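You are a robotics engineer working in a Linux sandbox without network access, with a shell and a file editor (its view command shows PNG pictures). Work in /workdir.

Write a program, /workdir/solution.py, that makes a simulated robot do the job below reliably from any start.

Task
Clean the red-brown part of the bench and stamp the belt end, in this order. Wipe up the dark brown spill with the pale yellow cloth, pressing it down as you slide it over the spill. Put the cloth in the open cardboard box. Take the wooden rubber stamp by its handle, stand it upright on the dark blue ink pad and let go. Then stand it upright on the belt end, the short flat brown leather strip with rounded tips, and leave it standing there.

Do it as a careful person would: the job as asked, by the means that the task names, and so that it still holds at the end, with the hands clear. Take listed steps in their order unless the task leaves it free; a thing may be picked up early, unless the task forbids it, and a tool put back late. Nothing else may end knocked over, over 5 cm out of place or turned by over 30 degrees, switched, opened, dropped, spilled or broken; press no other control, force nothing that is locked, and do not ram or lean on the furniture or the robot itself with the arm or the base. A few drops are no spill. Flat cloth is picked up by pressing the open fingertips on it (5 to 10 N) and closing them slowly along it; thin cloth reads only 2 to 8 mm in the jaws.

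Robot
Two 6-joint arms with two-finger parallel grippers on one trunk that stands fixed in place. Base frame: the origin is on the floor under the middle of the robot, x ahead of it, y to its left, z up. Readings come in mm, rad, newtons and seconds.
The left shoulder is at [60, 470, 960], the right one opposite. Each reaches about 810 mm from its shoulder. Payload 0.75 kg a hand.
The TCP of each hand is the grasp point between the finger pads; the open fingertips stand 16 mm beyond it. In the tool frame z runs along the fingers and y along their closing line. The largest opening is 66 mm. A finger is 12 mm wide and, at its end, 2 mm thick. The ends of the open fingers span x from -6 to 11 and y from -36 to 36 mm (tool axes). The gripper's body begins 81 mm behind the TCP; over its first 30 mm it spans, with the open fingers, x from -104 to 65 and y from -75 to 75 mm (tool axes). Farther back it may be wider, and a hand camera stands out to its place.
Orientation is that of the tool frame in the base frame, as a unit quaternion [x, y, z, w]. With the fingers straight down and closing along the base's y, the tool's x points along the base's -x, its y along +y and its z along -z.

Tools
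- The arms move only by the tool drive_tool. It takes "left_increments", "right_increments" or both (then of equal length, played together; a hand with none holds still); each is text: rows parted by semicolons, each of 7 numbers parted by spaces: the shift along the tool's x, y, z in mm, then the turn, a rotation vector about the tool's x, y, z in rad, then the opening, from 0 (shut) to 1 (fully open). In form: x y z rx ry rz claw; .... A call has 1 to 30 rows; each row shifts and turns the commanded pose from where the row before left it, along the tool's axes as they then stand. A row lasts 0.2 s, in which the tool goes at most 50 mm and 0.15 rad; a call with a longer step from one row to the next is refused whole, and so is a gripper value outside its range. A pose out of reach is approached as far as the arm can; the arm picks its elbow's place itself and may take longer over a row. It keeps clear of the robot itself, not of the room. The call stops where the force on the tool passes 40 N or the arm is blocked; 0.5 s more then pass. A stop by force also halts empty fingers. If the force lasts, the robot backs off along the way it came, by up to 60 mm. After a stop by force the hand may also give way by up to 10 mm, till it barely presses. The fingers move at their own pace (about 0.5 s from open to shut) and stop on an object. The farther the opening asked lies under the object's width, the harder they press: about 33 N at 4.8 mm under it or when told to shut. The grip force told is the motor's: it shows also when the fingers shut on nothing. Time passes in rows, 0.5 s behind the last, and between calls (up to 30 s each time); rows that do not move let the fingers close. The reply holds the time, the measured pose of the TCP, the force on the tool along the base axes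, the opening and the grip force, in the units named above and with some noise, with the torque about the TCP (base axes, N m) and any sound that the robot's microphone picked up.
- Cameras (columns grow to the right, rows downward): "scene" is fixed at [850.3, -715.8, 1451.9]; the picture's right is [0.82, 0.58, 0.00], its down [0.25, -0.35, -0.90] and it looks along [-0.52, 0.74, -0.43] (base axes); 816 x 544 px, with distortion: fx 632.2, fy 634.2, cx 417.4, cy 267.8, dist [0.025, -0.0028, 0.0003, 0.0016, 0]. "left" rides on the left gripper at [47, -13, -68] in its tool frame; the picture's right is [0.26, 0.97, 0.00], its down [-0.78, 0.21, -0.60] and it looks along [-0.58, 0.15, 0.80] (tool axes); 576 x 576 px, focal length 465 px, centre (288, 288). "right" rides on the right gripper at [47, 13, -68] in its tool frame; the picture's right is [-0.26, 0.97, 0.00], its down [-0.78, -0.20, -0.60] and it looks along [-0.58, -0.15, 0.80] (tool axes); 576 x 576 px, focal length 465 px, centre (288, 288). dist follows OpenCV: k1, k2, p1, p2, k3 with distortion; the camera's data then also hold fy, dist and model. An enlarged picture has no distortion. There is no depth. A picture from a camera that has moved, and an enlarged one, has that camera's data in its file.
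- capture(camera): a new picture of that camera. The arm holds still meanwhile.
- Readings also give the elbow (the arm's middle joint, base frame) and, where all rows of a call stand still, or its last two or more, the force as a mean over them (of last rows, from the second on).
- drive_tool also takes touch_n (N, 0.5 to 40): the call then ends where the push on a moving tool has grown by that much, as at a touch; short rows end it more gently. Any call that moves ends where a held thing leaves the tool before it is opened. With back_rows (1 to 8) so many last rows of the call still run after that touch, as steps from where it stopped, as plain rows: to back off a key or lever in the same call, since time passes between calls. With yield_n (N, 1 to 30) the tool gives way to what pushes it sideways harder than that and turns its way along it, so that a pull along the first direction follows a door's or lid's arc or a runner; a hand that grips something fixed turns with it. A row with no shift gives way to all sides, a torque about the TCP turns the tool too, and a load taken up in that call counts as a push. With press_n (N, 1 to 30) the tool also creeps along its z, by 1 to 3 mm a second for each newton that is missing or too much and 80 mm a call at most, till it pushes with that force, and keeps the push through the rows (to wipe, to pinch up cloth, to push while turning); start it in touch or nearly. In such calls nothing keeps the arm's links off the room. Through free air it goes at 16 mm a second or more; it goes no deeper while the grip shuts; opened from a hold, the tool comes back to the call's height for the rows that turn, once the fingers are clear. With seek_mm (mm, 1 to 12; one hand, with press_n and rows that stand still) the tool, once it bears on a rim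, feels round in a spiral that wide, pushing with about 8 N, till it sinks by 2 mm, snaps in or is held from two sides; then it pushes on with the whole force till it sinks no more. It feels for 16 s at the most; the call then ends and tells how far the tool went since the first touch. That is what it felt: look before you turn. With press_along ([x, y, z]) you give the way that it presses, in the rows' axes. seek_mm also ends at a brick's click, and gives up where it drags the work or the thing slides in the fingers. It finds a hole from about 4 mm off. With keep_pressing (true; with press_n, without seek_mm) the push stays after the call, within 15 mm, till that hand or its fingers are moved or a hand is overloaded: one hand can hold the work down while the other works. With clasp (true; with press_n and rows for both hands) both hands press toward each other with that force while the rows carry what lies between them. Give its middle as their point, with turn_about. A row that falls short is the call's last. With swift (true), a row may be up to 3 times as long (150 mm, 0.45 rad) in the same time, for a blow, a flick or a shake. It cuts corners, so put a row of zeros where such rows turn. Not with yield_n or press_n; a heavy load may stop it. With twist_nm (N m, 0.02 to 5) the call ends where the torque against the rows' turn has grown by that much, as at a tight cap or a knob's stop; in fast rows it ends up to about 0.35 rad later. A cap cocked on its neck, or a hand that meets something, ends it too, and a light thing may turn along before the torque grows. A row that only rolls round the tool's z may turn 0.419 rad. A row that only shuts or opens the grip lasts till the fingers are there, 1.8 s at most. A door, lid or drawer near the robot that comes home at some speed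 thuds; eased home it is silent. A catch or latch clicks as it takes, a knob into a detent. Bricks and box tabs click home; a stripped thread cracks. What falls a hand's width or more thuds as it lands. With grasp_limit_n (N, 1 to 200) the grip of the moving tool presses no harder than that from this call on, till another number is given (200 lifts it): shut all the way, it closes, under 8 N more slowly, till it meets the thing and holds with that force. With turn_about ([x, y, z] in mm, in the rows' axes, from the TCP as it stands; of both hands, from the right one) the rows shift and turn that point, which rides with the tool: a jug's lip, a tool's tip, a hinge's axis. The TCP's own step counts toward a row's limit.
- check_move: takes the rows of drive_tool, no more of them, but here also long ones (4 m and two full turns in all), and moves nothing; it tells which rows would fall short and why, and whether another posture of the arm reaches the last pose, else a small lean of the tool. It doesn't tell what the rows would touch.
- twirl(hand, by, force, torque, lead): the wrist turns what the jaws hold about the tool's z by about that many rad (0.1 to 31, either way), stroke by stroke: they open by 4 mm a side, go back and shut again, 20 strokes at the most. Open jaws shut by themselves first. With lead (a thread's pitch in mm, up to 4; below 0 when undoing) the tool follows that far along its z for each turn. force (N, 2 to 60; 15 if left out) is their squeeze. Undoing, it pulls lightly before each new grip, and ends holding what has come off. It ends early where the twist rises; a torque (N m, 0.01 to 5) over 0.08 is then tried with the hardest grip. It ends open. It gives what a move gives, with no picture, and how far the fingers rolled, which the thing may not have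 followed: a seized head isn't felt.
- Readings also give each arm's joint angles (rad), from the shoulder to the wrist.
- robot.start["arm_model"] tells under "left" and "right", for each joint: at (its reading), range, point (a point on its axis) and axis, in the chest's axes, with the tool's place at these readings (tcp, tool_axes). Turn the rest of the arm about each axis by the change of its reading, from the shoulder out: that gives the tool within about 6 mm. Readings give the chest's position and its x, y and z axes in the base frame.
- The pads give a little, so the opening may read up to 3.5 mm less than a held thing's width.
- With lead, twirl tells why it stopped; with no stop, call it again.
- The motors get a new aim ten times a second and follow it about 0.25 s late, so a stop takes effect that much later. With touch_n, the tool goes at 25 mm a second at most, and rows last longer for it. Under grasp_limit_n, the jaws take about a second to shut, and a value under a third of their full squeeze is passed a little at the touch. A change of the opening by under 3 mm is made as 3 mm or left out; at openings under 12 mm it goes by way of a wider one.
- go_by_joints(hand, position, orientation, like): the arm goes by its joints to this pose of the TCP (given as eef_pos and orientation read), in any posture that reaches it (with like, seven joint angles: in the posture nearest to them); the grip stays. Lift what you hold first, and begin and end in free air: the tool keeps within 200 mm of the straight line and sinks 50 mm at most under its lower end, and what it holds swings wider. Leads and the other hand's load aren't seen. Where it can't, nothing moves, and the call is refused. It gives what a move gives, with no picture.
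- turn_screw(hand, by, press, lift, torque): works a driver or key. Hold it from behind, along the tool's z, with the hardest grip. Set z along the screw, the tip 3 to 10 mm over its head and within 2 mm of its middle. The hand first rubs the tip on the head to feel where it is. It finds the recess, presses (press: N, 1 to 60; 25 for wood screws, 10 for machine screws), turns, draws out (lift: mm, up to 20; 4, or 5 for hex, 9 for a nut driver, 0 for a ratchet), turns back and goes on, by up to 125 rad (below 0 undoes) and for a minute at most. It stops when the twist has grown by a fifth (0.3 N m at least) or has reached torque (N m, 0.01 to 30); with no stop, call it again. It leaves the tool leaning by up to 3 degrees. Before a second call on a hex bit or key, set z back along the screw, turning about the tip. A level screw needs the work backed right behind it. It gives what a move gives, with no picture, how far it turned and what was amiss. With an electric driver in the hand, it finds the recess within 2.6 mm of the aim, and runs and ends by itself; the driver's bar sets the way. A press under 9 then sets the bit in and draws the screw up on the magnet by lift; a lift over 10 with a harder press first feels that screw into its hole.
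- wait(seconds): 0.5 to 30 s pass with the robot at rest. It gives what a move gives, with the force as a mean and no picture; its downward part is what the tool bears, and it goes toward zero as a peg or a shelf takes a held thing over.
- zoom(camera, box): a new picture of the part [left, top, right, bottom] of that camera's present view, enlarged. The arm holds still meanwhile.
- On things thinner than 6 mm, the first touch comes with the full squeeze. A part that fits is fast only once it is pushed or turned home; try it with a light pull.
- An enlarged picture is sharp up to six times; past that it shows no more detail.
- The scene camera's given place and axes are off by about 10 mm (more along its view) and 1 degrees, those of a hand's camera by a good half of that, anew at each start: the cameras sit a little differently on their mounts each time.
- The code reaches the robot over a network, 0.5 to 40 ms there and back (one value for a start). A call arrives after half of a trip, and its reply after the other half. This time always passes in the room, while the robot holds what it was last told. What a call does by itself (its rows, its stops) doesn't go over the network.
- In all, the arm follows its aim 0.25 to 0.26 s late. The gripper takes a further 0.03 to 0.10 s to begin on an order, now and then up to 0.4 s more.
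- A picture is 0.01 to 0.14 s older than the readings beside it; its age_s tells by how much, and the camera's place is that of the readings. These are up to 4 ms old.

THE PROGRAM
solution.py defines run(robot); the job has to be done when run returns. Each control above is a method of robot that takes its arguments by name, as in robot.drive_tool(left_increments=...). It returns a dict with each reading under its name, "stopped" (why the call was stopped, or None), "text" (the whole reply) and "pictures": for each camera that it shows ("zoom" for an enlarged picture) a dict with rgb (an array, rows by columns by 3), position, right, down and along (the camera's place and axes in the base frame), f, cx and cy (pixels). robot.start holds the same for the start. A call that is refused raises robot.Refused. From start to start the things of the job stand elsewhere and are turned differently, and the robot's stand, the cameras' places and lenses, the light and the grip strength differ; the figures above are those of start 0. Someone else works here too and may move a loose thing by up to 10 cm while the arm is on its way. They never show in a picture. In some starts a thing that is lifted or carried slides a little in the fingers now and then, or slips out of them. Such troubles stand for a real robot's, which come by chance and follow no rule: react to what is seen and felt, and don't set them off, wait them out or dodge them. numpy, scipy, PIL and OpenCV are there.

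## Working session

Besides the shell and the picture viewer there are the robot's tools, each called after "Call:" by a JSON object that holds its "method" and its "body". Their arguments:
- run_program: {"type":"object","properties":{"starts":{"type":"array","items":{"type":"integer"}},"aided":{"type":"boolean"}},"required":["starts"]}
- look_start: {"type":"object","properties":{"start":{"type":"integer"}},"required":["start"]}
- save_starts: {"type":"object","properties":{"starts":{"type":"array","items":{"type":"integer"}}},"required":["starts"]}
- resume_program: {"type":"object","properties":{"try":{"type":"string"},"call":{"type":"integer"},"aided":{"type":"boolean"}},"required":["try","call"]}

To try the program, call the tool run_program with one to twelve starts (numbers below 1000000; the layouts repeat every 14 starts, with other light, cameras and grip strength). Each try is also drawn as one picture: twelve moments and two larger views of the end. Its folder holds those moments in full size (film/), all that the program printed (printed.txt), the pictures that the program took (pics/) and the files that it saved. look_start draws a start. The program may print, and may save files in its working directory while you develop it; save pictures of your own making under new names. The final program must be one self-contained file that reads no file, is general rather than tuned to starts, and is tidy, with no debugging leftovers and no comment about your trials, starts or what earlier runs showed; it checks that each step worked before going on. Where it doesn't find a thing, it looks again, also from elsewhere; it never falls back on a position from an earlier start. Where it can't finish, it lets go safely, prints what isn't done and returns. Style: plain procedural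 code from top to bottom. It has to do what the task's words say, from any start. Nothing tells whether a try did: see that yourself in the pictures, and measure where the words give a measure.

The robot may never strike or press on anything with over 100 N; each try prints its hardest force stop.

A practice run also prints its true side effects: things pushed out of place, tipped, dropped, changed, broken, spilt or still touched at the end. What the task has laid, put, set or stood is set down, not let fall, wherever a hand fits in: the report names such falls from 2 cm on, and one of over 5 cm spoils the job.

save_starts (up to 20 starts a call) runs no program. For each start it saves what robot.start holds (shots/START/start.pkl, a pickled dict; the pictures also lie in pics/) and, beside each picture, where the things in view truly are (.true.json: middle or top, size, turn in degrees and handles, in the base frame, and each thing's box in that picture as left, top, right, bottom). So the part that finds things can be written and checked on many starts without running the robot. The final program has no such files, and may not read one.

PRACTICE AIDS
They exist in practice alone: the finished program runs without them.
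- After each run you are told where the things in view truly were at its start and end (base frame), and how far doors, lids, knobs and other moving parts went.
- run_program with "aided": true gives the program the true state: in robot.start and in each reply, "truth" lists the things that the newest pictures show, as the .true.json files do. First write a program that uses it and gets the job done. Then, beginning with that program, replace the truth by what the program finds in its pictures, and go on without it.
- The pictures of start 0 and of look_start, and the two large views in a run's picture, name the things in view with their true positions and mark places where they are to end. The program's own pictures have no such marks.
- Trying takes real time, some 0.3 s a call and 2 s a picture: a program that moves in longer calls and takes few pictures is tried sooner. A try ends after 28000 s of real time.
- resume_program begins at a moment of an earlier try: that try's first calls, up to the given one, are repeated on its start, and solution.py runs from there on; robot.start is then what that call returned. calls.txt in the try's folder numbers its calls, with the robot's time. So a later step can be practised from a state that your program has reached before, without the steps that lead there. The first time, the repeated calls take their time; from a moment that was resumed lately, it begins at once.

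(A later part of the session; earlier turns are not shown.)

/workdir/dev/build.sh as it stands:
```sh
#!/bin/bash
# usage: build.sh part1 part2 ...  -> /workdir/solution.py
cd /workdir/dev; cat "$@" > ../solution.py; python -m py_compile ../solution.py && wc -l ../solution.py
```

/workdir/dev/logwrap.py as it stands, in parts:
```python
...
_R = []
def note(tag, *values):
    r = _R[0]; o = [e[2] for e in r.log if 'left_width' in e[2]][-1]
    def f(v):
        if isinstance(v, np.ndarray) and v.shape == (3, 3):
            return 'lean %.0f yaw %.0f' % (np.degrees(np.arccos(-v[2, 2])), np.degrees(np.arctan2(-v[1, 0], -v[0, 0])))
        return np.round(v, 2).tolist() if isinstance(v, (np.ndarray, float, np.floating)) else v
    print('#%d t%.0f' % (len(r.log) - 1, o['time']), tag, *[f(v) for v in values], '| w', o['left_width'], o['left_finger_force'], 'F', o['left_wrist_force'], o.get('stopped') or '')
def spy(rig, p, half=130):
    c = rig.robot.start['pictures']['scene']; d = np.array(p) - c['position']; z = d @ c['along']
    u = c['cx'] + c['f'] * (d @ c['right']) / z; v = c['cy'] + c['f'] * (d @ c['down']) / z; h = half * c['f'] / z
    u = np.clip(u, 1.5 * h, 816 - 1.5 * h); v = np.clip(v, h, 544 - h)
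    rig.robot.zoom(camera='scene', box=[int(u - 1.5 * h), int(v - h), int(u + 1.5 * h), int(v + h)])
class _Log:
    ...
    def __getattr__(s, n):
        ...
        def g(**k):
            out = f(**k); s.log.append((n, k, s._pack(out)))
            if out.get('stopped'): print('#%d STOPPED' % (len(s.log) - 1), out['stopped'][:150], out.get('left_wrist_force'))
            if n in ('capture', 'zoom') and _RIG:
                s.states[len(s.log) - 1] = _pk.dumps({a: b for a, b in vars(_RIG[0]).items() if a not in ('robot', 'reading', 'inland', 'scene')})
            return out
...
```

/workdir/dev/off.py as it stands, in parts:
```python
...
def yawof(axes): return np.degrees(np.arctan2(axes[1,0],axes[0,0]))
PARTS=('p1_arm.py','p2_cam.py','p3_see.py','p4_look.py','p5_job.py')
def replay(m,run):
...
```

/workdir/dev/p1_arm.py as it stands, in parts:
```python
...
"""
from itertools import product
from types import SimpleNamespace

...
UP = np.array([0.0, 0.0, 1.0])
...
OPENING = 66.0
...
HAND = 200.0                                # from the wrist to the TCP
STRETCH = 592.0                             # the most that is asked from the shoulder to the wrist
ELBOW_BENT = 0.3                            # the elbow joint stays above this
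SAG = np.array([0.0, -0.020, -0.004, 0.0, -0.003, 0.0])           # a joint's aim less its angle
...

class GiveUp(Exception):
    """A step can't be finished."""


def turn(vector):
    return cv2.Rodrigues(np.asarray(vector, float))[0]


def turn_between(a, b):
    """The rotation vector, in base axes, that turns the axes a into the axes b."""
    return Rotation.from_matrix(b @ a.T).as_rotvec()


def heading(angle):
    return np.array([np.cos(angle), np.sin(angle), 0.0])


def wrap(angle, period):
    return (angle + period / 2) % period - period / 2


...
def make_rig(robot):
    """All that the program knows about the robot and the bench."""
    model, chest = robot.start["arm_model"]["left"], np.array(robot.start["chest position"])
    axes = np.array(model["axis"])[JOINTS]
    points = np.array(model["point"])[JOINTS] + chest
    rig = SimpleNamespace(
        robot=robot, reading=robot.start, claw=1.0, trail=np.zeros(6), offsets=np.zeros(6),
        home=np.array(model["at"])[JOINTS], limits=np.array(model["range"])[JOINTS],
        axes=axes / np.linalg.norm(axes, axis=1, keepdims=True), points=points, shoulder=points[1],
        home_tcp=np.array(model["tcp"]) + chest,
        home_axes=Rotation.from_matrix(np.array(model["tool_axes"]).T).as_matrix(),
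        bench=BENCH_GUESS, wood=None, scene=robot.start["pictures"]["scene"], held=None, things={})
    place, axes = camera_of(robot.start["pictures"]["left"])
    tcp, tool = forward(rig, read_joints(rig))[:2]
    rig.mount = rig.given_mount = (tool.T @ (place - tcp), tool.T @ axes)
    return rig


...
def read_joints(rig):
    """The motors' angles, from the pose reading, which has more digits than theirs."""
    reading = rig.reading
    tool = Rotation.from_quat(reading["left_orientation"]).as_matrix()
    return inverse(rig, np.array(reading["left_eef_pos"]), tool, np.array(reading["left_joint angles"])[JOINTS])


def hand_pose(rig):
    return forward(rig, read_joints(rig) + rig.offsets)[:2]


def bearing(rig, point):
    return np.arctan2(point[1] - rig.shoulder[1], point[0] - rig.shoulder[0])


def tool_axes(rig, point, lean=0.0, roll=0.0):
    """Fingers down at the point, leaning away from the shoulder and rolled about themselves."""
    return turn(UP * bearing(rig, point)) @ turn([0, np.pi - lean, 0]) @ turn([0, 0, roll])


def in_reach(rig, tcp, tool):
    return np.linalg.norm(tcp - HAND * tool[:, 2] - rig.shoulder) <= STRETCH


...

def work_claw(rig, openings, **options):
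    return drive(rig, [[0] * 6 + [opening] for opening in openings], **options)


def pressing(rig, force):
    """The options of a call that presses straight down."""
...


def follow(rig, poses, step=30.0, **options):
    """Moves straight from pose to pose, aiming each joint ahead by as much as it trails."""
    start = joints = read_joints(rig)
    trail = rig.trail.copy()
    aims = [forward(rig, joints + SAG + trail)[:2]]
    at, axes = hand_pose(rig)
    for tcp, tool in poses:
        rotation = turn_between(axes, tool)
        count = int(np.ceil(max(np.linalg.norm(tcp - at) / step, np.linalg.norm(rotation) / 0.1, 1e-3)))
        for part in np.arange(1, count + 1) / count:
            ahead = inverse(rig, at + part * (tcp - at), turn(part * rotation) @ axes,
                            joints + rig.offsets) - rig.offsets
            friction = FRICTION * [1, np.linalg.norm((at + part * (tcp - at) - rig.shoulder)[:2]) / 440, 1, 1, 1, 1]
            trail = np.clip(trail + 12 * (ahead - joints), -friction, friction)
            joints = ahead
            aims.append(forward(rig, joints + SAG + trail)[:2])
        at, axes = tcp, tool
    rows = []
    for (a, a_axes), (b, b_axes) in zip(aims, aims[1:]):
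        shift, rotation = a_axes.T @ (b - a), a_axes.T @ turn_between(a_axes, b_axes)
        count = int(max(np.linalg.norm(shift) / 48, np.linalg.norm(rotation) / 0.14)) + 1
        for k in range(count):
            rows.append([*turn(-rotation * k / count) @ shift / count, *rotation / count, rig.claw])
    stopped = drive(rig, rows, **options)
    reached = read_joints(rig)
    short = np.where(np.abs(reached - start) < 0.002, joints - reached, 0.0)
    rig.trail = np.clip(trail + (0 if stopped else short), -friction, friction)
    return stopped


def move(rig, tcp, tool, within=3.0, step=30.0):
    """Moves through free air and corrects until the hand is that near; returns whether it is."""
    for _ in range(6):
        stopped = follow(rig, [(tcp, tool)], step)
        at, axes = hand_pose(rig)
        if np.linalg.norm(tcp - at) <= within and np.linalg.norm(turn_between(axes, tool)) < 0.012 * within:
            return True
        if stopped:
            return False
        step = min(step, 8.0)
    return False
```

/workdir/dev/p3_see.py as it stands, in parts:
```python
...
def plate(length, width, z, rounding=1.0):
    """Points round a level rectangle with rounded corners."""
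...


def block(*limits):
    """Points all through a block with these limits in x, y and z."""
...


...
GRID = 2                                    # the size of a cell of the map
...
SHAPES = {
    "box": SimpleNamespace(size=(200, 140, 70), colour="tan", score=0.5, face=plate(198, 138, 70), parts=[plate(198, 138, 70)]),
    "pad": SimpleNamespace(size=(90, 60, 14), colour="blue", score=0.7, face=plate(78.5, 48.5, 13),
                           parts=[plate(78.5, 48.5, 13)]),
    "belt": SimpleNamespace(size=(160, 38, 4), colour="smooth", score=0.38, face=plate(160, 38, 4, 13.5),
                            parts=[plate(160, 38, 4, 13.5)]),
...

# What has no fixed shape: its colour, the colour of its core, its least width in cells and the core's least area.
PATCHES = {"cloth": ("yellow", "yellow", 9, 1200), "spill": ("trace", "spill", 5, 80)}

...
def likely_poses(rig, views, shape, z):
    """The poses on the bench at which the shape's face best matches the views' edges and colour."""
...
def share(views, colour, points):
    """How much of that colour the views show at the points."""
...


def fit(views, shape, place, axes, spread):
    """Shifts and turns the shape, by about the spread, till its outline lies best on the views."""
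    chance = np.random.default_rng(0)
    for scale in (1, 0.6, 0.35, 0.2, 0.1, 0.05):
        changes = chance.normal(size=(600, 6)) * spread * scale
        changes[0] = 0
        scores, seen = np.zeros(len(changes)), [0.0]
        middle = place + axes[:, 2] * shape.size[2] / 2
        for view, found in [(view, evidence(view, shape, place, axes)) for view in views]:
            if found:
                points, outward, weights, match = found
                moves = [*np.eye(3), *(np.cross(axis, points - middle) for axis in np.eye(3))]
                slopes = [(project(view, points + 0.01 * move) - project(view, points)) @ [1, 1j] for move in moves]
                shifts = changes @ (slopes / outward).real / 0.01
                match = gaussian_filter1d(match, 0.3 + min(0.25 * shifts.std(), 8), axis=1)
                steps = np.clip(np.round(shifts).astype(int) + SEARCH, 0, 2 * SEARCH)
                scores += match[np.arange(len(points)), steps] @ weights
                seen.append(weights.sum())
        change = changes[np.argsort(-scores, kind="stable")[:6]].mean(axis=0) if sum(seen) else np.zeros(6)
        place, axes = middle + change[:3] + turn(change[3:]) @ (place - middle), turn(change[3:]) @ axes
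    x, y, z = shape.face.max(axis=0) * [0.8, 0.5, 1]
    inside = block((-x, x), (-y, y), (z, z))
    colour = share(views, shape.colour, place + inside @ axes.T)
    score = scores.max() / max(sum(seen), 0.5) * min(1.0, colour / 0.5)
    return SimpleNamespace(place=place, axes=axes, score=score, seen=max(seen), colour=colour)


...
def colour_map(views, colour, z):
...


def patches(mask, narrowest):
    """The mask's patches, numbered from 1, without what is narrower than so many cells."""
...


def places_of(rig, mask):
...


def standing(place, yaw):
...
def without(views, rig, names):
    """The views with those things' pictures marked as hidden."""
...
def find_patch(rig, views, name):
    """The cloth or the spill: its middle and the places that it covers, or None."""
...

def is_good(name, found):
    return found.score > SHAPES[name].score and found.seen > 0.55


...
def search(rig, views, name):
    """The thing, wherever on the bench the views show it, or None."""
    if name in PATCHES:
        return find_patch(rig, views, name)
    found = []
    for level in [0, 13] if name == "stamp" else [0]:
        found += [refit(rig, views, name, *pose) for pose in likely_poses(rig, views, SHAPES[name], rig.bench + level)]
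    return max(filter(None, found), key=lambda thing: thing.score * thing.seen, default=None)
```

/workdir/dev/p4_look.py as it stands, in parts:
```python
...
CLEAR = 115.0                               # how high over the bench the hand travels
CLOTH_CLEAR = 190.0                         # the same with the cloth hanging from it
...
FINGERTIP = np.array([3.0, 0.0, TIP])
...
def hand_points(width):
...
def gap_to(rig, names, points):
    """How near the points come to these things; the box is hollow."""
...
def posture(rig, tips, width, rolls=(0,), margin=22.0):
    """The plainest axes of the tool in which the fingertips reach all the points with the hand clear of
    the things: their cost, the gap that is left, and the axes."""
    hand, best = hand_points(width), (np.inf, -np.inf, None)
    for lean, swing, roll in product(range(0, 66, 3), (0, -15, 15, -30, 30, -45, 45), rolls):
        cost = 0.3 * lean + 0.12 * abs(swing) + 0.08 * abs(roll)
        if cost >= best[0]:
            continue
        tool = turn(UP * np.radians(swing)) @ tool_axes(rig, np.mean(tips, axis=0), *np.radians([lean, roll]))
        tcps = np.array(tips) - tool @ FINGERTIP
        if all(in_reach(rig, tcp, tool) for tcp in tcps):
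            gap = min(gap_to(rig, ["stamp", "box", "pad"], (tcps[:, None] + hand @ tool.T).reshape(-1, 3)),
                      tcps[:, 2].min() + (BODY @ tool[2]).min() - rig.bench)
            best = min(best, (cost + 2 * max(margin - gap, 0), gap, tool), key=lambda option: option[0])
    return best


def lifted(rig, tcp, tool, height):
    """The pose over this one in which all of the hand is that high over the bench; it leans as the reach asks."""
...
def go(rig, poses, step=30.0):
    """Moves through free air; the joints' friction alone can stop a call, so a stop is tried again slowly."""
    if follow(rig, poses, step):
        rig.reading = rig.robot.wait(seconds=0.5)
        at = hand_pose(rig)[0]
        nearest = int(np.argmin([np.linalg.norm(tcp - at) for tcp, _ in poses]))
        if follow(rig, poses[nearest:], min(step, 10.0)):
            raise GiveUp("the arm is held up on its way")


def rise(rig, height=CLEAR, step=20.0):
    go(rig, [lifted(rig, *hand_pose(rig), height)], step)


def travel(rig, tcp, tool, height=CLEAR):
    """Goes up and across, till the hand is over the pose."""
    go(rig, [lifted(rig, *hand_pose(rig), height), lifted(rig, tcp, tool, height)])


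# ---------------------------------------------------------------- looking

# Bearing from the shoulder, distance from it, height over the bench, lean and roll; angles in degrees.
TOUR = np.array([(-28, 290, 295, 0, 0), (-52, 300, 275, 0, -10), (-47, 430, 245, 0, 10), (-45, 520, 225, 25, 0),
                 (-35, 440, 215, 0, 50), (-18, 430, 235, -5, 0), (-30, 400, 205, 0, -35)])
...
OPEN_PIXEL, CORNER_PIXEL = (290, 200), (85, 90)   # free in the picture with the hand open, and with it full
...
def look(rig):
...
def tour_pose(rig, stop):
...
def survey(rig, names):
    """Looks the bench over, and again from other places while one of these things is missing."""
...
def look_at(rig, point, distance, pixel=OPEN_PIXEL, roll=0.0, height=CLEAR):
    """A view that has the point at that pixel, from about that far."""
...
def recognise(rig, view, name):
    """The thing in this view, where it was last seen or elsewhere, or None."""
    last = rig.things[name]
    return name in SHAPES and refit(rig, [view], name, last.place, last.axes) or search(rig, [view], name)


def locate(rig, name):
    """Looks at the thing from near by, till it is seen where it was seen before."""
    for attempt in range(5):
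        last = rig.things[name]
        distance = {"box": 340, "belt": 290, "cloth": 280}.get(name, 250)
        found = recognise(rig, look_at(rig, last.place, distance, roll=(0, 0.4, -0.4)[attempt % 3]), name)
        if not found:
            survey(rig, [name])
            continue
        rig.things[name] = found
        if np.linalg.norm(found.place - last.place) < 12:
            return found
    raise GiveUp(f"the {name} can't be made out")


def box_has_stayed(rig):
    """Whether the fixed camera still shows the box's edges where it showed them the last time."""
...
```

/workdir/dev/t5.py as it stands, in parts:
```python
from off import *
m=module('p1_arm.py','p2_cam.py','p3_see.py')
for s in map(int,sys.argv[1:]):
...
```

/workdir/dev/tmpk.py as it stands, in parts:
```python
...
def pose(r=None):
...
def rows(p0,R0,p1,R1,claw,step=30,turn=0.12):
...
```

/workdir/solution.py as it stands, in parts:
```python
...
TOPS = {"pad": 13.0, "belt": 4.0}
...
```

View /workdir/dev/a.jpg

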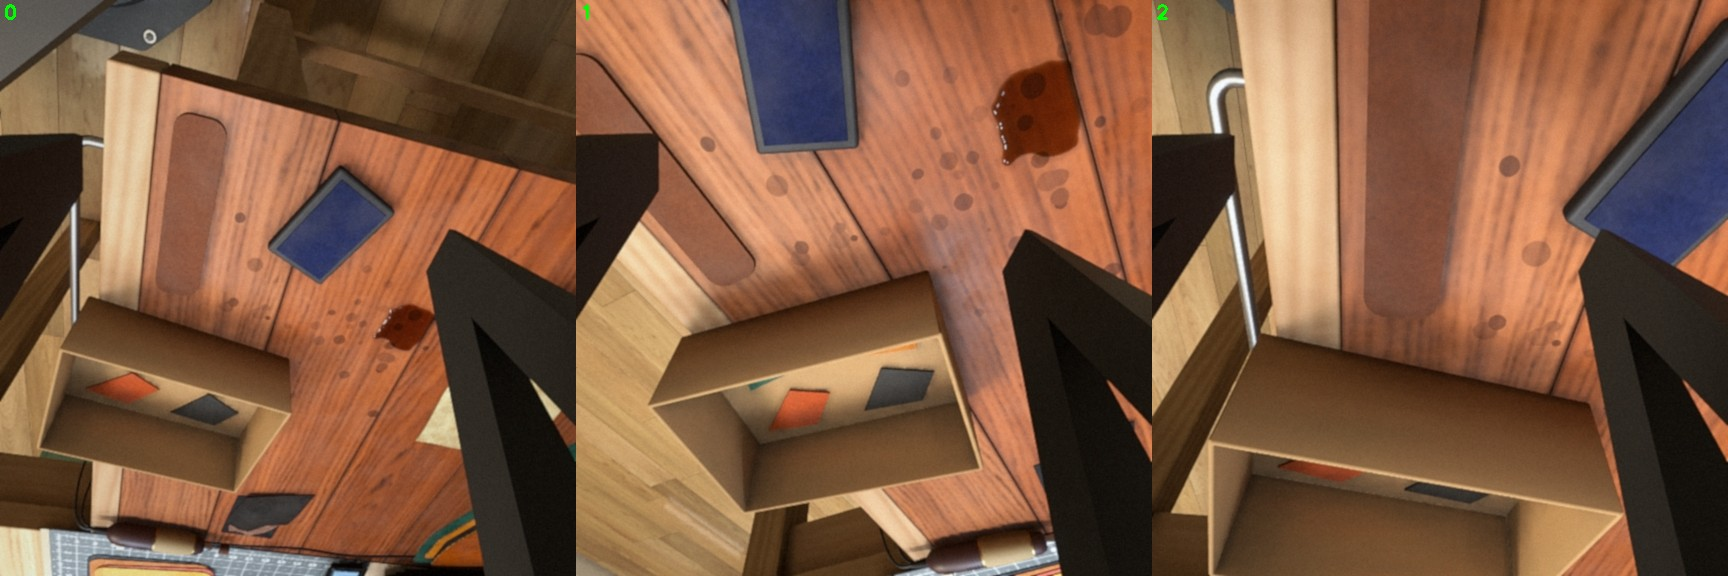

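```bash
cd /workdir/dev && mkdir -p old1 && cp p*_*.py old1/ && python - <<'E'
def sub(f,*pairs):
    s=open(f).read()
    for a,b in pairs:
        assert s.count(a)==1,(f,a,s.count(a)); s=s.replace(a,b)
    open(f,'w').write(s)
def cut(f,a,b):
    s=open(f).read(); return s[s.index(a):s.index(b)] if b else s[s.index(a):]

sub('p1_arm.py',
("from itertools import product\n","from contextlib import suppress\nfrom itertools import product\n"),
("STRETCH = 592.0                             # the most that is asked from the shoulder to the wrist\n",
 "EASY_STRETCH, FULL_STRETCH = 574.0, 592.0   # from the shoulder to the wrist\n"),
('''

class GiveUp(Exception):
    """A step can't be finished."""
''','''WIDTHS = {"cloth": (0.8, 16.0), "stamp": (11.0, 31.0)}            # what the jaws read on a thing


class GiveUp(Exception):
    """A step can't be finished."""


class Slipped(GiveUp):
    """What the hand held has left it."""
'''),
("held=None, things={})","load=None, held=None, things={})"),
(cut('p1_arm.py','def in_reach','def work_claw'),'''def stretch(rig, tcp, tool):
    return np.linalg.norm(tcp - HAND * tool[:, 2] - rig.shoulder)


def in_reach(rig, tcp, tool):
    return stretch(rig, tcp, tool) <= EASY_STRETCH


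def jaws_hold(rig, name):
    return WIDTHS[name][0] < rig.reading["left_width"] < WIDTHS[name][1]


def take_reading(rig, reading):
    """Keeps the reading, and notes where the load is if it has left the hand."""
    rig.reading = reading
    if rig.load and not jaws_hold(rig, rig.load):
        name, rig.load = rig.load, None
        rig.things[name].place = np.r_[hand_pose(rig)[0][:2], rig.bench]
        note("SLIPPED", name)
        raise Slipped(f"the {name} has slipped out of the hand")


def drive(rig, rows, **options):
    """Plays rows of shift, turn and opening; returns why they were stopped, or None."""
    for first in range(0, len(rows), 30):
        text = "; ".join(" ".join(f"{value:.5f}" for value in row) for row in rows[first:first + 30])
        reading = rig.robot.drive_tool(left_increments=text, **options)
        rig.claw = rows[first:first + 30][-1][6]
        if reading["stopped"]:
            rig.trail = -SAG
        take_reading(rig, reading)
        if reading["stopped"]:
            return reading["stopped"]
    return None


'''),
(cut('p1_arm.py','    stopped = drive(rig, rows, **options)',None),'''    stopped = drive(rig, rows, **options)
    if not stopped:
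        reached = read_joints(rig)
        short = np.where(np.abs(reached - start) < 0.002, joints - reached, 0.0)
        rig.trail = np.clip(trail + short, -friction, friction)
    return stopped


def go(rig, tcp, tool, step=30.0):
    """Moves through free air. The joints' friction alone can stop a call, above all with the arm stretched."""
    for stops in range(8):
        if not follow(rig, [(tcp, tool)], step):
            return
        if stops and stretch(rig, *hand_pose(rig)) < EASY_STRETCH - 15:
            break
        step = min(step, 8.0)
    raise GiveUp("the arm is held up on its way")


def move(rig, tcp, tool, within, step):
    """Goes to the pose and corrects till the hand is that near it, as far as the joints' friction allows."""
    for _ in range(6):
        go(rig, tcp, tool, step)
        at, axes = hand_pose(rig)
        if np.linalg.norm(tcp - at) <= within and np.linalg.norm(turn_between(axes, tool)) < 0.012 * within:
            return
        step = min(step, 8.0)


'''))

sub('p3_see.py',
('''    score = scores.max() / max(sum(seen), 0.5) * min(1.0, colour / 0.5)
    return SimpleNamespace(place=place, axes=axes, score=score, seen=max(seen), colour=colour)
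''','''    return SimpleNamespace(place=place, axes=axes, score=scores.max() / max(sum(seen), 0.5), seen=max(seen), colour=colour)
'''),
(cut('p3_see.py','def is_good',None),'''def support(rig, place):
    """The height of what a thing at this place would stand on."""
    tops = [top for name, top in TOPS.items() if name in rig.things and np.all(
        np.abs((place - rig.things[name].place) @ rig.things[name].axes)[:2] < np.array(SHAPES[name].size[:2]) / 2)]
    return rig.bench + max(tops, default=0.0)


def refit(rig, views, name, place, axes, least_colour=0.4):
    """The thing as the views show it near that pose, or None."""
    shape = SHAPES[name]
    if name == "stamp":
        place = np.r_[place[:2], support(rig, place)]
    else:
        views = without(views, rig, ["stamp"])
    found = fit(views, shape, place, axes, np.array([2.5, 2.5, 0, 0, 0, 4 / shape.size[0]]))
    return found if found.score > shape.score and found.seen > 0.55 and found.colour > least_colour else None


def best_of(candidates):
    return max(filter(None, candidates), key=lambda thing: thing.score * np.sqrt(thing.seen), default=None)


def search(rig, views, name):
    """The thing, wherever on the bench the views show it, or None."""
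    if name in PATCHES:
        return find_patch(rig, views, name)
    levels = [0.0, TOPS["pad"]] if name == "stamp" and "pad" in rig.things else [0.0]
    poses = [pose for level in levels for pose in likely_poses(rig, views, SHAPES[name], rig.bench + level)]
    return best_of(refit(rig, views, name, *pose, least_colour=0.6) for pose in poses)


'''),
('''
# What has no fixed shape''','''TOPS = {"pad": 13.0, "belt": 4.0}           # how high the stamp stands on them

# What has no fixed shape'''))

sub('p4_look.py',
('''        if all(in_reach(rig, tcp, tool) for tcp in tcps):
''','''        reach = max(stretch(rig, tcp, tool) for tcp in tcps)
        if reach <= FULL_STRETCH:
'''),
('''            best = min(best, (cost + 2 * max(margin - gap, 0), gap, tool), key=lambda option: option[0])
''','''            cost += 2 * max(margin - gap, 0) + 0.5 * max(reach - EASY_STRETCH, 0)
            best = min(best, (cost, gap, tool), key=lambda option: option[0])
'''),
(cut('p4_look.py','def go(','# ---------------------------------------------------------------- looking'),'''def rise(rig, height=CLEAR, step=20.0):
    tcp, tool = hand_pose(rig)
    if tcp[2] + (hand_points(OPENING) @ tool[2]).min() < rig.bench + height - 8:
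        go(rig, *lifted(rig, tcp, tool, height), step)


def travel(rig, tcp, tool, height=CLEAR):
    """Goes up and across, till the hand is over the pose."""
    rise(rig, height)
    go(rig, *lifted(rig, tcp, tool, height))


'''),
("    rig.reading = rig.robot.wait(seconds=0.5)\n    return hand_view","    take_reading(rig, rig.robot.wait(seconds=0.5))\n    return hand_view"),
('''    return name in SHAPES and refit(rig, [view], name, last.place, last.axes) or search(rig, [view], name)
''','''    if name in PATCHES:
        return find_patch(rig, [view], name)
    same = refit(rig, [view], name, last.place, last.axes)
    return same if same and same.score > 0.85 * last.score else best_of([same, search(rig, [view], name)])
'''),
('''        if not found:
            survey(rig, [name])''','''        note("locate " + name, found and found.place - last.place, found and [np.round(getattr(found, k, 0), 2) for k in ("score", "seen", "colour")])
        if not found:
            survey(rig, [name])'''))
E
cat > p5_job.py <<'E'
# ---------------------------------------------------------------- the cloth

PINCH_FORCE, WIPE_FORCE = 7.0, 8.0
LANE = 16.0                                 # between two strokes of the cloth
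LEAST_GAP = 5.0                             # between the hand and a thing that it isn't to touch


def let_go(rig, opening=1.0):
    rig.load = None
    work_claw(rig, np.linspace(rig.reading["left_width"] / OPENING + 0.08, opening, 5).clip(0, 1))


def free_hand(rig):
    """Lifts the empty hand clear of the things and opens it."""
    rise(rig)
    if rig.claw < 1:
        let_go(rig)


def cheapest(options):
    """Of options that are a cost, the gap that is left and a plan, the cheapest plan."""
    cost, gap, plan = min(options, key=lambda option: option[0], default=(0, 0, None))
    note("plan", cost, gap, *[value for value in (plan if type(plan) is tuple else [plan]) if np.size(value) < 10])
    if gap < LEAST_GAP:
        raise GiveUp("there is no room for the hand, or the place is out of reach")
    return plan


def plan_pinch(rig, cloth):
    """Where the fingertips are to pinch the cloth, and the tool's axes there."""
    options = []
    for nearer in (0, 12, 24, 36):
        tip = cloth.place - nearer * heading(bearing(rig, cloth.place)) + 2 * UP
        cost, gap, tool = posture(rig, [tip, tip + 30 * UP], OPENING)
        options.append((cost + 0.4 * nearer, gap, (tip, tool)))
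    return cheapest(options)


def pick_cloth(rig):
    """Pinches the cloth near its middle and lifts it."""
    for _ in range(6):
        free_hand(rig)
        tip, tool = plan_pinch(rig, locate(rig, "cloth"))
        tcp = tip - tool @ FINGERTIP
        travel(rig, tcp, tool)
        go(rig, tcp + 40 * UP, tool, 20)
        move(rig, tcp + 25 * UP, tool, within=5, step=20)
        under = share([look(rig)], "yellow", tip + plate(40, 40, 0, 20))
        note("under", under)
        if under < 0.6:
            continue
        go(rig, tcp + 3 * UP, tool, 6)
        work_claw(rig, [1] * 12, **pressing(rig, PINCH_FORCE))
        work_claw(rig, [*np.linspace(0.95, 0, 15), 0, 0, 0], **pressing(rig, PINCH_FORCE))
        note("pinched", hand_pose(rig)[0] - tcp)
        rise(rig, CLOTH_CLEAR, 15)
        if jaws_hold(rig, "cloth"):
            rig.load = "cloth"
            return
    raise GiveUp("the cloth can't be picked up")


def strokes(places, angle, beyond):
    """A path over the places, to and fro at that angle, that goes so far beyond them."""
    along, across = heading(angle), heading(angle + np.pi / 2)
    ahead, aside = places @ along, places @ across
    half = max(np.ptp(aside) / 2 + min(beyond - 8, 0), 4)
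    path = []
    for k, lane in enumerate((aside.min() + aside.max()) / 2 + np.linspace(-half, half, int(2 * half / LANE) + 2)):
        near = ahead[np.abs(aside - lane) <= max(LANE, np.abs(aside - lane).min())]
        ends = (near.min() + near.max()) / 2 + np.array([1, -1]) * max(np.ptp(near) / 2 + beyond, 14) * (-1) ** k
        path += [end * along + lane * across + UP * (places[0, 2] + 3) for end in ends]
    return np.array(path)


def wipe(rig, places, angle):
    """Presses the cloth down and slides it over the places; returns whether it got to the end."""
    options = []
    for beyond in (16, 4, -8):
        path = strokes(places, angle, beyond)
        cost, gap, tool = posture(rig, path, 3.0, rolls=(0, -30, 30, -60, 60, -90, 90))
        options.append((cost - 0.6 * beyond, gap, (path, tool)))
        if gap > 18:
            break
    path, tool = cheapest(options)
    tcps = path - tool @ FINGERTIP
    travel(rig, tcps[0], tool, CLOTH_CLEAR)
    go(rig, tcps[0] + 25 * UP, tool, 20)
    go(rig, tcps[0] + 5 * UP, tool, 6)
    work_claw(rig, [0] * 10, **pressing(rig, WIPE_FORCE))
    level = UP * (hand_pose(rig)[0][2] - tcps[0][2])
    stopped = follow(rig, [(tcp + level, tool) for tcp in tcps[1:]], 10, **pressing(rig, WIPE_FORCE))
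    note("wiped", level[2], hand_pose(rig)[0] - tcps[-1])
    rise(rig, CLOTH_CLEAR)
    return not stopped


def left_of_spill(rig):
    """The places at and round the spill that are still tinged by it; all of them if they can't be seen."""
    spill = rig.things["spill"]
    for roll, distance in [(0, 330), (0.7, 380), (-0.7, 380), (1.4, 400)]:
        view = look_at(rig, spill.place, distance, CORNER_PIXEL, roll, CLOTH_CLEAR)
        views = without([view], rig, ["box", "stamp"])
        shown = places_of(rig, colour_map(views, "reddish", rig.bench) > 0.5)
        part = np.mean(cdist(spill.places, shown).min(axis=1, initial=np.inf) < GRID)
        places = places_of(rig, patches(colour_map(views, "trace", rig.bench) > 0.5, 3))
        places = places[cdist(places, spill.places).min(axis=1) < 25]
        note("left", part, len(places) * GRID ** 2)
        if part > 0.95:
            return places
    return spill.places


def wipe_up(rig):
    """Wipes over all of the spill twice, and then over whatever still shows of it."""
    spill = rig.things["spill"]
    places, passes = spill.places, 0
    for attempt in range(10):
        with suppress(Slipped):
            if not rig.load:
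                pick_cloth(rig)
            passes += wipe(rig, places, bearing(rig, spill.place) + attempt % 2 * np.pi / 2)
            if passes >= 2:
                places = left_of_spill(rig)
                if len(places) * GRID ** 2 <= 25:
                    return
    raise GiveUp("some of the spill still shows")


def lay_cloth_down(rig):
    """Lays the cloth on the bench where the spill was."""
    tip = rig.things["spill"].place + 20 * UP
    tool = cheapest([posture(rig, [tip], 36.0)])
    travel(rig, tip - tool @ FINGERTIP, tool, CLOTH_CLEAR)
    go(rig, tip - tool @ FINGERTIP, tool, 15)
    let_go(rig, 0.55)
    rig.things["cloth"].place = rig.things["spill"].place
    free_hand(rig)


def plan_drop(rig, box):
    """The pose in which the fingers are as deep in the box, and as near its middle, as the hand allows."""
    options = []
    for nearer, height in product((0, 12, 24), (50, 62, 74, 86, 98)):
        tip = box.place - nearer * heading(bearing(rig, box.place)) + height * UP
        cost, gap, tool = posture(rig, [tip], 36.0, margin=18.0)
        options.append((cost + 0.5 * nearer + 0.5 * height, gap, (tip, tool)))
    tip, tool = cheapest(options)
    return tip - tool @ FINGERTIP, tool


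def lower_into_box(rig):
    """Carries the cloth to the box, after it if it has been moved, and lets it go there; returns whether it did."""
    for _ in range(3):
        box = rig.things["box"]
        tcp, tool = plan_drop(rig, box)
        travel(rig, tcp, tool, CLOTH_CLEAR)
        take_reading(rig, rig.robot.wait(seconds=1.0))
        if box_has_stayed(rig):
            go(rig, tcp + 12 * UP, tool, 12)
            move(rig, tcp, tool, within=7, step=5)
            note("down", hand_pose(rig)[0] - tcp)
            spy(rig, box.place + 70 * UP, 170)
            let_go(rig, 0.55)
            rise(rig, CLEAR + 30)
            return True
        found = recognise(rig, look_at(rig, box.place, 520, (105, 115), height=CLOTH_CLEAR), "box")
        note("box again", found and found.place - box.place, found and found.score)
        if not found:
            break
        rig.things["box"] = found
    lay_cloth_down(rig)
    locate(rig, "box")
    return False


def cloth_in_box(rig):
    """Whether the cloth shows inside the box, and none of it beside the box."""
    free_hand(rig)
    for distance, roll, pixel in [(300, 0, (290, 150)), (420, 0.6, (290, 250)), (420, -0.6, (290, 250))]:
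        view = look_at(rig, rig.things["box"].place + 35 * UP, distance, pixel, roll)
        box = rig.things["box"] = recognise(rig, view, "box") or rig.things["box"]
        inside = share([view], "yellow", box.place + block((-85, 85), (-55, 55), (66, 66)) @ box.axes.T)
        outside = find_patch(rig, [view], "cloth")
        note("in box", inside, outside and outside.place)
        if outside:
            rig.things["cloth"] = outside
            return False
        if inside > 0.02:
            return True
    return False


def stow_cloth(rig):
    for _ in range(5):
        with suppress(Slipped):
            if not rig.load:
                pick_cloth(rig)
            lower_into_box(rig)
        if cloth_in_box(rig):
            return
    raise GiveUp("the cloth doesn't lie in the box")


# ---------------------------------------------------------------- the stamp

GRIP = np.array([2.5, 0.0, 0.0])            # where the handle lies between the fingers
GRIP_HEIGHT = 56.0                          # over the stamp's sole
SKEW = -0.26                                # turned so from the closing line, the stamp lies across the picture
CARRY = 30.0                                # the sole's height over the bench on the way
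SET_FORCE = 4.0
SLACK = {"pad": (9.0, 9.0, 0.3), "belt": (12.0, 4.5, 0.15)}   # along, across and in turn


def yaw_of(axes):
    return np.arctan2(axes[1, 0], axes[0, 0])


def roll_of(rig, tcp, tool):
    return wrap(bearing(rig, tcp) + np.pi - yaw_of(tool), 2 * np.pi)


def stands_on(rig, name):
    stamp, target = rig.things["stamp"], rig.things[name]
    off = [*((stamp.place - target.place) @ target.axes)[:2], wrap(yaw_of(stamp.axes) - yaw_of(target.axes), np.pi)]
    note("off " + name, np.array(off), stamp.score, target.score)
    return np.all(np.abs(off) <= SLACK[name])


def goal_on(rig, name):
    return rig.things[name].place + TOPS[name] * UP, yaw_of(rig.things[name].axes)


def hand_for(rig, held, place, yaw, roll=0.0):
    """The hand's pose in which the stamp that it holds so stands at the place; of the two, the one in reach
    that is nearer to this roll."""
    tools = [turn(UP * (yaw + flip)) @ held[1].T for flip in (0, np.pi)]
    return min([(place - tool @ held[0], tool) for tool in tools], key=lambda pose: (
        stretch(rig, *pose) > FULL_STRETCH, abs(roll_of(rig, *pose) - roll)))


def plan_grip(rig, stamp, name):
    """The tool's axes for taking the stamp, such that it can be stood on that thing."""
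    options, hand = [], hand_points(OPENING)
    for lean, roll in product(np.radians(np.arange(0, 45, 3)), np.radians(np.arange(-100, 101, 10))):
        tool = tool_axes(rig, stamp.place, lean, roll)
        tcp = stamp.place + GRIP_HEIGHT * UP - tool @ GRIP
        there = hand_for(rig, (tool.T @ (stamp.place - tcp), tool.T @ stamp.axes), *goal_on(rig, name))
        if all(in_reach(rig, at + 20 * UP, axes) for at, axes in [(tcp, tool), there]):
            gap = min(gap_to(rig, ["box"], at + hand @ axes.T) for at, axes in [(tcp, tool), there])
            skew = wrap(yaw_of(tool) + np.pi / 2 - yaw_of(stamp.axes) - SKEW, np.pi)
            cost = 6 * lean + 6 * skew ** 2 + 0.3 * (roll ** 2 + roll_of(rig, *there) ** 2) + 0.2 * max(20 - gap, 0)
            options.append((cost, gap, tool))
    return cheapest(options)


def take_stamp(rig, name):
    """Grips the stamp's handle, looking at it on the way down; returns whether it did."""
    stamp = rig.things["stamp"]
    tool = plan_grip(rig, stamp, name)
    travel(rig, stamp.place + (GRIP_HEIGHT + 60) * UP, tool, stamp.place[2] - rig.bench + 105)
    for above, within in [(20, 4), (0, 2)]:
        found = refit(rig, [look(rig)], "stamp", stamp.place, stamp.axes)
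        note("stamp at", above, found and found.place - stamp.place, found and found.score, found and found.seen)
        if not found:
            return False
        stamp = rig.things["stamp"] = found
        move(rig, stamp.place + (GRIP_HEIGHT + above) * UP - tool @ GRIP, tool, within, 12)
    work_claw(rig, [0.7, 0.55, 0.45, 0, 0])
    tcp, tool = hand_pose(rig)
    rig.held = (tool.T @ (stamp.place - tcp), tool.T @ stamp.axes)
    note("gripped", rig.held[0])
    if jaws_hold(rig, "stamp"):
        rig.load = "stamp"
    else:
        let_go(rig)
    return rig.load is not None


def see_held(rig):
    """Notes how the stamp lies in the fingers; returns the view."""
    view = look(rig)
    tcp, tool = hand_pose(rig)
    found = fit([view], SHAPES["stamp"], tcp + tool @ rig.held[0], tool @ rig.held[1],
                np.array([1.5, 1.5, 2.5, 0.04, 0.04, 0.06]))
    note("held", tool.T @ (found.place - tcp) - rig.held[0], np.degrees(turn_between(tool @ rig.held[1], found.axes)),
         found.score, found.seen)
    if found.score > 0.4:
        rig.held = (tool.T @ (found.place - tcp), tool.T @ found.axes)
    rig.things["stamp"].place, rig.things["stamp"].axes = tcp + tool @ rig.held[0], tool @ rig.held[1]
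    return view


def carry(rig, place, yaw):
    """Carries the stamp low over the bench till it hangs over the place."""
    tcp, tool = hand_pose(rig)
    sole = tcp + tool @ rig.held[0]
    there, axes = hand_for(rig, rig.held, place, yaw)
    height = rig.bench + CARRY
    if gap_to(rig, ["box"], np.linspace(sole, place, 30)) < 45:
        height += SHAPES["box"].size[2] - 10
    start, end = tcp + UP * (height - sole[2]), there + UP * (height - place[2])
    half = (start + end) / 2
    half_roll = (roll_of(rig, end, axes) - roll_of(rig, start, tool)) / 2
    go(rig, start, tool, 8)
    go(rig, half, turn(UP * (bearing(rig, half) - bearing(rig, start) - half_roll)) @ tool, 18)
    go(rig, end, axes, 18)


def hang_over(rig, place, yaw, above):
    tcp, tool = hand_for(rig, rig.held, place, yaw, roll_of(rig, *hand_pose(rig)))
    if above:
        move(rig, tcp + above * UP, tool, within=2, step=8)
    else:
        go(rig, tcp, tool, 3)
    note("hover", hand_pose(rig)[0] - tcp)


def is_below(rig, view, name):
    """Whether what shows of that thing round the held stamp lies where it was last seen."""
    last = rig.things[name]
    found = fit(without([view], rig, ["stamp"]), SHAPES[name], last.place, last.axes, np.array([2, 2, 0, 0, 0, 0.02]))
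    note("target", found.place - last.place, found.score / last.score, found.seen, found.colour)
    return found.score > 0.65 * last.score and np.linalg.norm(found.place - last.place) < 5


def set_down(rig, place, yaw, target=None):
    """Stands the stamp at the place, lets go and draws the hand up; returns False, still holding the stamp,
    if the target isn't there any more."""
    carry(rig, place, yaw)
    for above in (16, 10):
        view = see_held(rig)
        if target and not is_below(rig, view, target):
            return False
        hang_over(rig, place, yaw, above)
    hang_over(rig, place, yaw, 0)
    work_claw(rig, [0] * 8, **pressing(rig, SET_FORCE))
    tcp, tool = hand_pose(rig)
    note("set", tcp + tool @ rig.held[0] - place)
    rig.things["stamp"].place, rig.things["stamp"].axes = standing(place, yaw_of(tool @ rig.held[1]))
    spy(rig, place + 30 * UP, 70)
    let_go(rig)
    rise(rig, place[2] - rig.bench + CLEAR, 12)
    return True


def seen_standing(rig, name):
    """Whether the view from over the stamp shows it standing on that thing."""
    view = look(rig)
    for each in ("stamp", name):
        found = refit(rig, [view], each, rig.things[each].place, rig.things[each].axes)
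        note("after " + each, found and found.place - rig.things[each].place, found and [np.round(getattr(found, k, 0), 2) for k in ("score", "seen", "colour")])
        if not found:
            return False
        rig.things[each] = found
    return stands_on(rig, name)


def stand_stamp_on(rig, name):
    for _ in range(6):
        free_hand(rig)
        stamp = locate(rig, "stamp")
        locate(rig, name)
        if stands_on(rig, name):
            return
        rig.came_from = stamp.place, yaw_of(stamp.axes)
        with suppress(Slipped):
            if not take_stamp(rig, name):
                continue
            if not set_down(rig, *goal_on(rig, name), target=name):
                set_down(rig, *rig.came_from)
            elif seen_standing(rig, name):
                return
    raise GiveUp(f"the stamp doesn't stand on the {name}")


# ---------------------------------------------------------------- the job

def withdraw(rig):
    """Puts down what the hand still holds and takes the hand away from the things."""
    with suppress(GiveUp, rig.robot.Refused):
        if rig.load == "cloth":
            lay_cloth_down(rig)
        elif rig.load == "stamp":
            set_down(rig, *rig.came_from)
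    with suppress(GiveUp, rig.robot.Refused):
        if rig.load:
            work_claw(rig, [0] * 30, **pressing(rig, SET_FORCE))
            let_go(rig)
        free_hand(rig)
        travel(rig, *tour_pose(rig, TOUR[0]))


def run(robot):
    rig = make_rig(robot)
    to_do = ["wipe up the spill", "put the cloth in the box", "stand the stamp on the ink pad",
             "stand the stamp on the belt end"]
    try:
        survey(rig, ["stamp", "box", "pad", "belt", "cloth", "spill"])
        note("survey", rig.bench, *[thing.place for thing in rig.things.values()])
        wipe_up(rig)
        to_do.pop(0)
        stow_cloth(rig)
        to_do.pop(0)
        stand_stamp_on(rig, "pad")
        to_do.pop(0)
        stand_stamp_on(rig, "belt")
        print("The job is done.")
    except (GiveUp, robot.Refused) as trouble:
        print(f"Stopped: {trouble}. Not done: {'; '.join(to_do)}.")
    withdraw(rig)
E
python - <<'E'
s=open('logwrap.py').read()
s=s.replace("    print('#%d t%.0f'","    _say('#%d t%.0f'").replace("o.get('stopped') or '')","(o.get('stopped') or '')[:60])")
s=s.replace("def note(","def _say(*a):\n    print(*a, file=open('notes.txt', 'a'))\ndef note(")
s=s.replace("if out.get('stopped'): print('#%d STOPPED' % (len(s.log) - 1), out['stopped'][:150], out.get('left_wrist_force'))","if out.get('stopped'): [p('#%d STOPPED' % (len(s.log) - 1), out['stopped'][:110], out.get('left_wrist_force')) for p in (print, _say)]")
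open('logwrap.py','w').write(s)
s=open('p1_arm.py').read().replace("load=None, held=None, things={})","things={},\n        load=None, held=None, came_from=None)"); open('p1_arm.py','w').write(s)
E
cat > b.sh <<'E'
cd /workdir/dev && ./build.sh p1_arm.py p2_cam.py p3_see.py p4_look.py p5_job.py logwrap.py
E
chmod +x b.sh; ./b.sh; python -m pyflakes ../solution.py 2>&1 | head
```

```text
1282 ../solution.py
python3.13: No module named pyflakes
```

Call:
{"method": "run_program", "body": {"starts": [29,30,31,32,33,34], "aided": true}}

```text
start 29: the program ran to its end; ended at 142 s after 82 calls; force stops 0; side effects: none; picture: runs/013_start29/film.png
truly, at the start (base frame, mm): polishing cloth middle [701.0, 259.0, 886.0], its own corners [[600.0, 256.0, 886.0], [702.0, 163.0, 886.0], [798.0, 261.0, 888.0], [697.0, 354.0, 886.0]], 100% lying open; offcut box middle [466.0, -12.0, 920.0], turned 35.0 degrees; rubber stamp middle [576.0, 348.0, 924.0], turned 41.0 degrees; ink pad middle [392.0, 206.0, 892.0], turned -70.0 degrees; belt end blank middle [325.0, 113.0, 887.0], turned -45.0 degrees; small leather offcut middle [412.0, -12.0, 890.0], turned 52.0 degrees; small leather offcut middle [448.0, -63.0, 890.0], turned 33.0 degrees
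truly, at the end (base frame, mm): polishing cloth middle [472.0, -7.0, 906.0], its own corners [[433.0, 46.0, 890.0], [463.0, -12.0, 890.0], [520.0, -2.0, 894.0], [469.0, 9.0, 892.0]], 35% lying open; offcut box middle [466.0, -12.0, 920.0], turned 35.0 degrees; rubber stamp middle [576.0, 348.0, 924.0], turned 41.0 degrees; ink pad middle [392.0, 206.0, 892.0], turned -70.0 degrees; belt end blank middle [325.0, 113.0, 887.0], turned -45.0 degrees
truly, parts that move: sanding drum turns from 0 (shut) to 360 (open) degrees: 0 at the start, 0 to 0 on the way, 0 at the end; rotary tool switch slides from 0 (shut) to 7 (open) mm: 0 at the start, 0 to 0 on the way, 0 at the end
Stopped: there is no room for the hand, or the place is out of reach. Not done: put the cloth in the box; stand the stamp on the ink pad; stand the stamp on the belt end.

start 30: the program ran to its end; ended at 228 s after 159 calls; force stops 0; side effects: none; picture: runs/013_start30/film.png
truly, at the start (base frame, mm): polishing cloth middle [701.0, 259.0, 886.0], its own corners [[600.0, 256.0, 886.0], [702.0, 163.0, 886.0], [798.0, 261.0, 888.0], [697.0, 354.0, 886.0]], 100% lying open; offcut box middle [489.0, -6.0, 920.0], turned -103.0 degrees; rubber stamp middle [503.0, 394.0, 924.0], turned -25.0 degrees; ink pad middle [373.0, 225.0, 892.0], turned -72.0 degrees; belt end blank middle [325.0, 113.0, 887.0], turned -45.0 degrees; small leather offcut middle [468.0, 43.0, 890.0], turned -104.0 degrees; small leather offcut middle [448.0, -44.0, 890.0], turned -101.0 degrees
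truly, at the end (base frame, mm): polishing cloth middle [490.0, 0.0, 909.0], its own corners [[449.0, 71.0, 890.0], [491.0, -19.0, 890.0], [542.0, -9.0, 890.0], [461.0, 8.0, 891.0]], 34% lying open; offcut box middle [489.0, -6.0, 920.0], turned -103.0 degrees; rubber stamp middle [326.0, 112.0, 928.0], turned -45.0 degrees; ink pad middle [373.0, 225.0, 892.0], turned -72.0 degrees; belt end blank middle [325.0, 113.0, 887.0], turned -45.0 degrees
truly, parts that move: sanding drum turns from 0 (shut) to 360 (open) degrees: 0 at the start, 0 to 0 on the way, 0 at the end; rotary tool switch slides from 0 (shut) to 7 (open) mm: 0 at the start, 0 to 0 on the way, 0 at the end
The job is done.

start 31: the program ran to its end; ended at 446 s after 361 calls; force stops 0; side effects: none; picture: runs/013_start31/film.png
truly, at the start (base frame, mm): polishing cloth middle [701.0, 259.0, 886.0], its own corners [[600.0, 256.0, 886.0], [702.0, 163.0, 886.0], [798.0, 261.0, 888.0], [697.0, 354.0, 886.0]], 100% lying open; offcut box middle [549.0, -21.0, 920.0], turned 38.0 degrees; rubber stamp middle [576.0, 297.0, 924.0], turned 156.0 degrees; ink pad middle [445.0, 124.0, 892.0], turned -56.0 degrees; belt end blank middle [325.0, 113.0, 887.0], turned -45.0 degrees; small leather offcut middle [495.0, -23.0, 890.0], turned 54.0 degrees
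truly, at the end (base frame, mm): polishing cloth middle [562.0, -12.0, 900.0], its own corners [[506.0, 30.0, 890.0], [568.0, -51.0, 895.0], [560.0, -31.0, 890.0], [528.0, 37.0, 891.0]], 39% lying open; offcut box middle [549.0, -21.0, 920.0], turned 38.0 degrees; rubber stamp middle [327.0, 114.0, 928.0], turned 135.0 degrees; ink pad middle [445.0, 124.0, 892.0], turned -56.0 degrees; belt end blank middle [325.0, 113.0, 887.0], turned -45.0 degrees
truly, parts that move: sanding drum turns from 0 (shut) to 360 (open) degrees: 0 at the start, 0 to 0 on the way, 0 at the end; rotary tool switch slides from 0 (shut) to 7 (open) mm: 0 at the start, 0 to 0 on the way, 0 at the end
The job is done.

start 32: the program ran to its end; ended at 140 s after 82 calls; force stops 0; side effects: none; picture: runs/013_start32/film.png
truly, at the start (base frame, mm): polishing cloth middle [701.0, 259.0, 886.0], its own corners [[600.0, 256.0, 886.0], [702.0, 163.0, 886.0], [798.0, 261.0, 888.0], [697.0, 354.0, 886.0]], 100% lying open; offcut box middle [515.0, -28.0, 920.0], turned 33.0 degrees; rubber stamp middle [549.0, 356.0, 924.0], turned -73.0 degrees; ink pad middle [432.0, 125.0, 892.0], turned -35.0 degrees; belt end blank middle [325.0, 113.0, 887.0], turned -45.0 degrees; small leather offcut middle [462.0, -25.0, 890.0], turned 49.0 degrees; small leather offcut middle [538.0, 23.0, 890.0], turned 28.0 degrees
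truly, at the end (base frame, mm): polishing cloth middle [524.0, -29.0, 903.0], its own corners [[461.0, -6.0, 892.0], [492.0, -72.0, 894.0], [570.0, -25.0, 895.0], [510.0, -9.0, 892.0]], 36% lying open; offcut box middle [515.0, -28.0, 920.0], turned 33.0 degrees; rubber stamp middle [549.0, 356.0, 924.0], turned -73.0 degrees; ink pad middle [432.0, 125.0, 892.0], turned -35.0 degrees; belt end blank middle [325.0, 113.0, 887.0], turned -45.0 degrees
truly, parts that move: rotary tool switch slides from 0 (shut) to 7 (open) mm: 0 at the start, 0 to 0 on the way, 0 at the end; sanding drum turns from 0 (shut) to 360 (open) degrees: 0 at the start, 0 to 0 on the way, 0 at the end
Stopped: there is no room for the hand, or the place is out of reach. Not done: put the cloth in the box; stand the stamp on the ink pad; stand the stamp on the belt end.

start 33: the program ran to its end; ended at 328 s after 247 calls; force stops 0; side effects: none; picture: runs/013_start33/film.png
truly, at the start (base frame, mm): polishing cloth middle [701.0, 259.0, 886.0], its own corners [[600.0, 256.0, 886.0], [702.0, 163.0, 886.0], [798.0, 261.0, 888.0], [697.0, 354.0, 886.0]], 100% lying open; offcut box middle [559.0, -85.0, 920.0], turned 132.0 degrees; rubber stamp middle [539.0, 410.0, 924.0], turned 146.0 degrees; ink pad middle [448.0, 107.0, 892.0], turned 138.0 degrees; belt end blank middle [325.0, 113.0, 887.0], turned -45.0 degrees
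truly, at the end (base frame, mm): polishing cloth middle [544.0, -61.0, 909.0], its own corners [[482.0, -27.0, 890.0], [571.0, -85.0, 890.0], [527.0, -103.0, 891.0], [545.0, -41.0, 893.0]], 31% lying open; offcut box middle [559.0, -85.0, 920.0], turned 132.0 degrees; rubber stamp middle [326.0, 113.0, 928.0], turned 135.0 degrees; ink pad middle [448.0, 107.0, 892.0], turned 138.0 degrees; belt end blank middle [325.0, 113.0, 887.0], turned -45.0 degrees
truly, parts that move: sanding drum turns from 0 (shut) to 360 (open) degrees: 0 at the start, 0 to 0 on the way, 0 at the end; rotary tool switch slides from 0 (shut) to 7 (open) mm: 0 at the start, 0 to 0 on the way, 0 at the end
The job is done.

start 34: the program ran to its end; ended at 313 s after 236 calls; force stops 0; side effects: none; picture: runs/013_start34/film.png
truly, at the start (base frame, mm): polishing cloth middle [701.0, 259.0, 886.0], its own corners [[600.0, 256.0, 886.0], [702.0, 163.0, 886.0], [798.0, 261.0, 888.0], [697.0, 354.0, 886.0]], 100% lying open; offcut box middle [512.0, -76.0, 920.0], turned -51.0 degrees; rubber stamp middle [515.0, 364.0, 924.0], turned -60.0 degrees; ink pad middle [413.0, 264.0, 892.0], turned 123.0 degrees; belt end blank middle [325.0, 113.0, 887.0], turned -45.0 degrees
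truly, at the end (base frame, mm): polishing cloth middle [491.0, -61.0, 908.0], its own corners [[414.0, -33.0, 925.0], [486.0, -78.0, 895.0], [567.0, -83.0, 893.0], [491.0, -30.0, 895.0]], 37% lying open; offcut box middle [512.0, -76.0, 920.0], turned -51.0 degrees; rubber stamp middle [414.0, 264.0, 938.0], turned -57.0 degrees; ink pad middle [413.0, 264.0, 892.0], turned 123.0 degrees; belt end blank middle [325.0, 113.0, 887.0], turned -45.0 degrees
truly, parts that move: sanding drum turns from 0 (shut) to 360 (open) degrees: 0 at the start, 0 to 0 on the way, 0 at the end; rotary tool switch slides from 0 (shut) to 7 (open) mm: 0 at the start, 0 to 0 on the way, 0 at the end
Stopped: not found: pad. Not done: stand the stamp on the ink pad; stand the stamp on the belt end.
```

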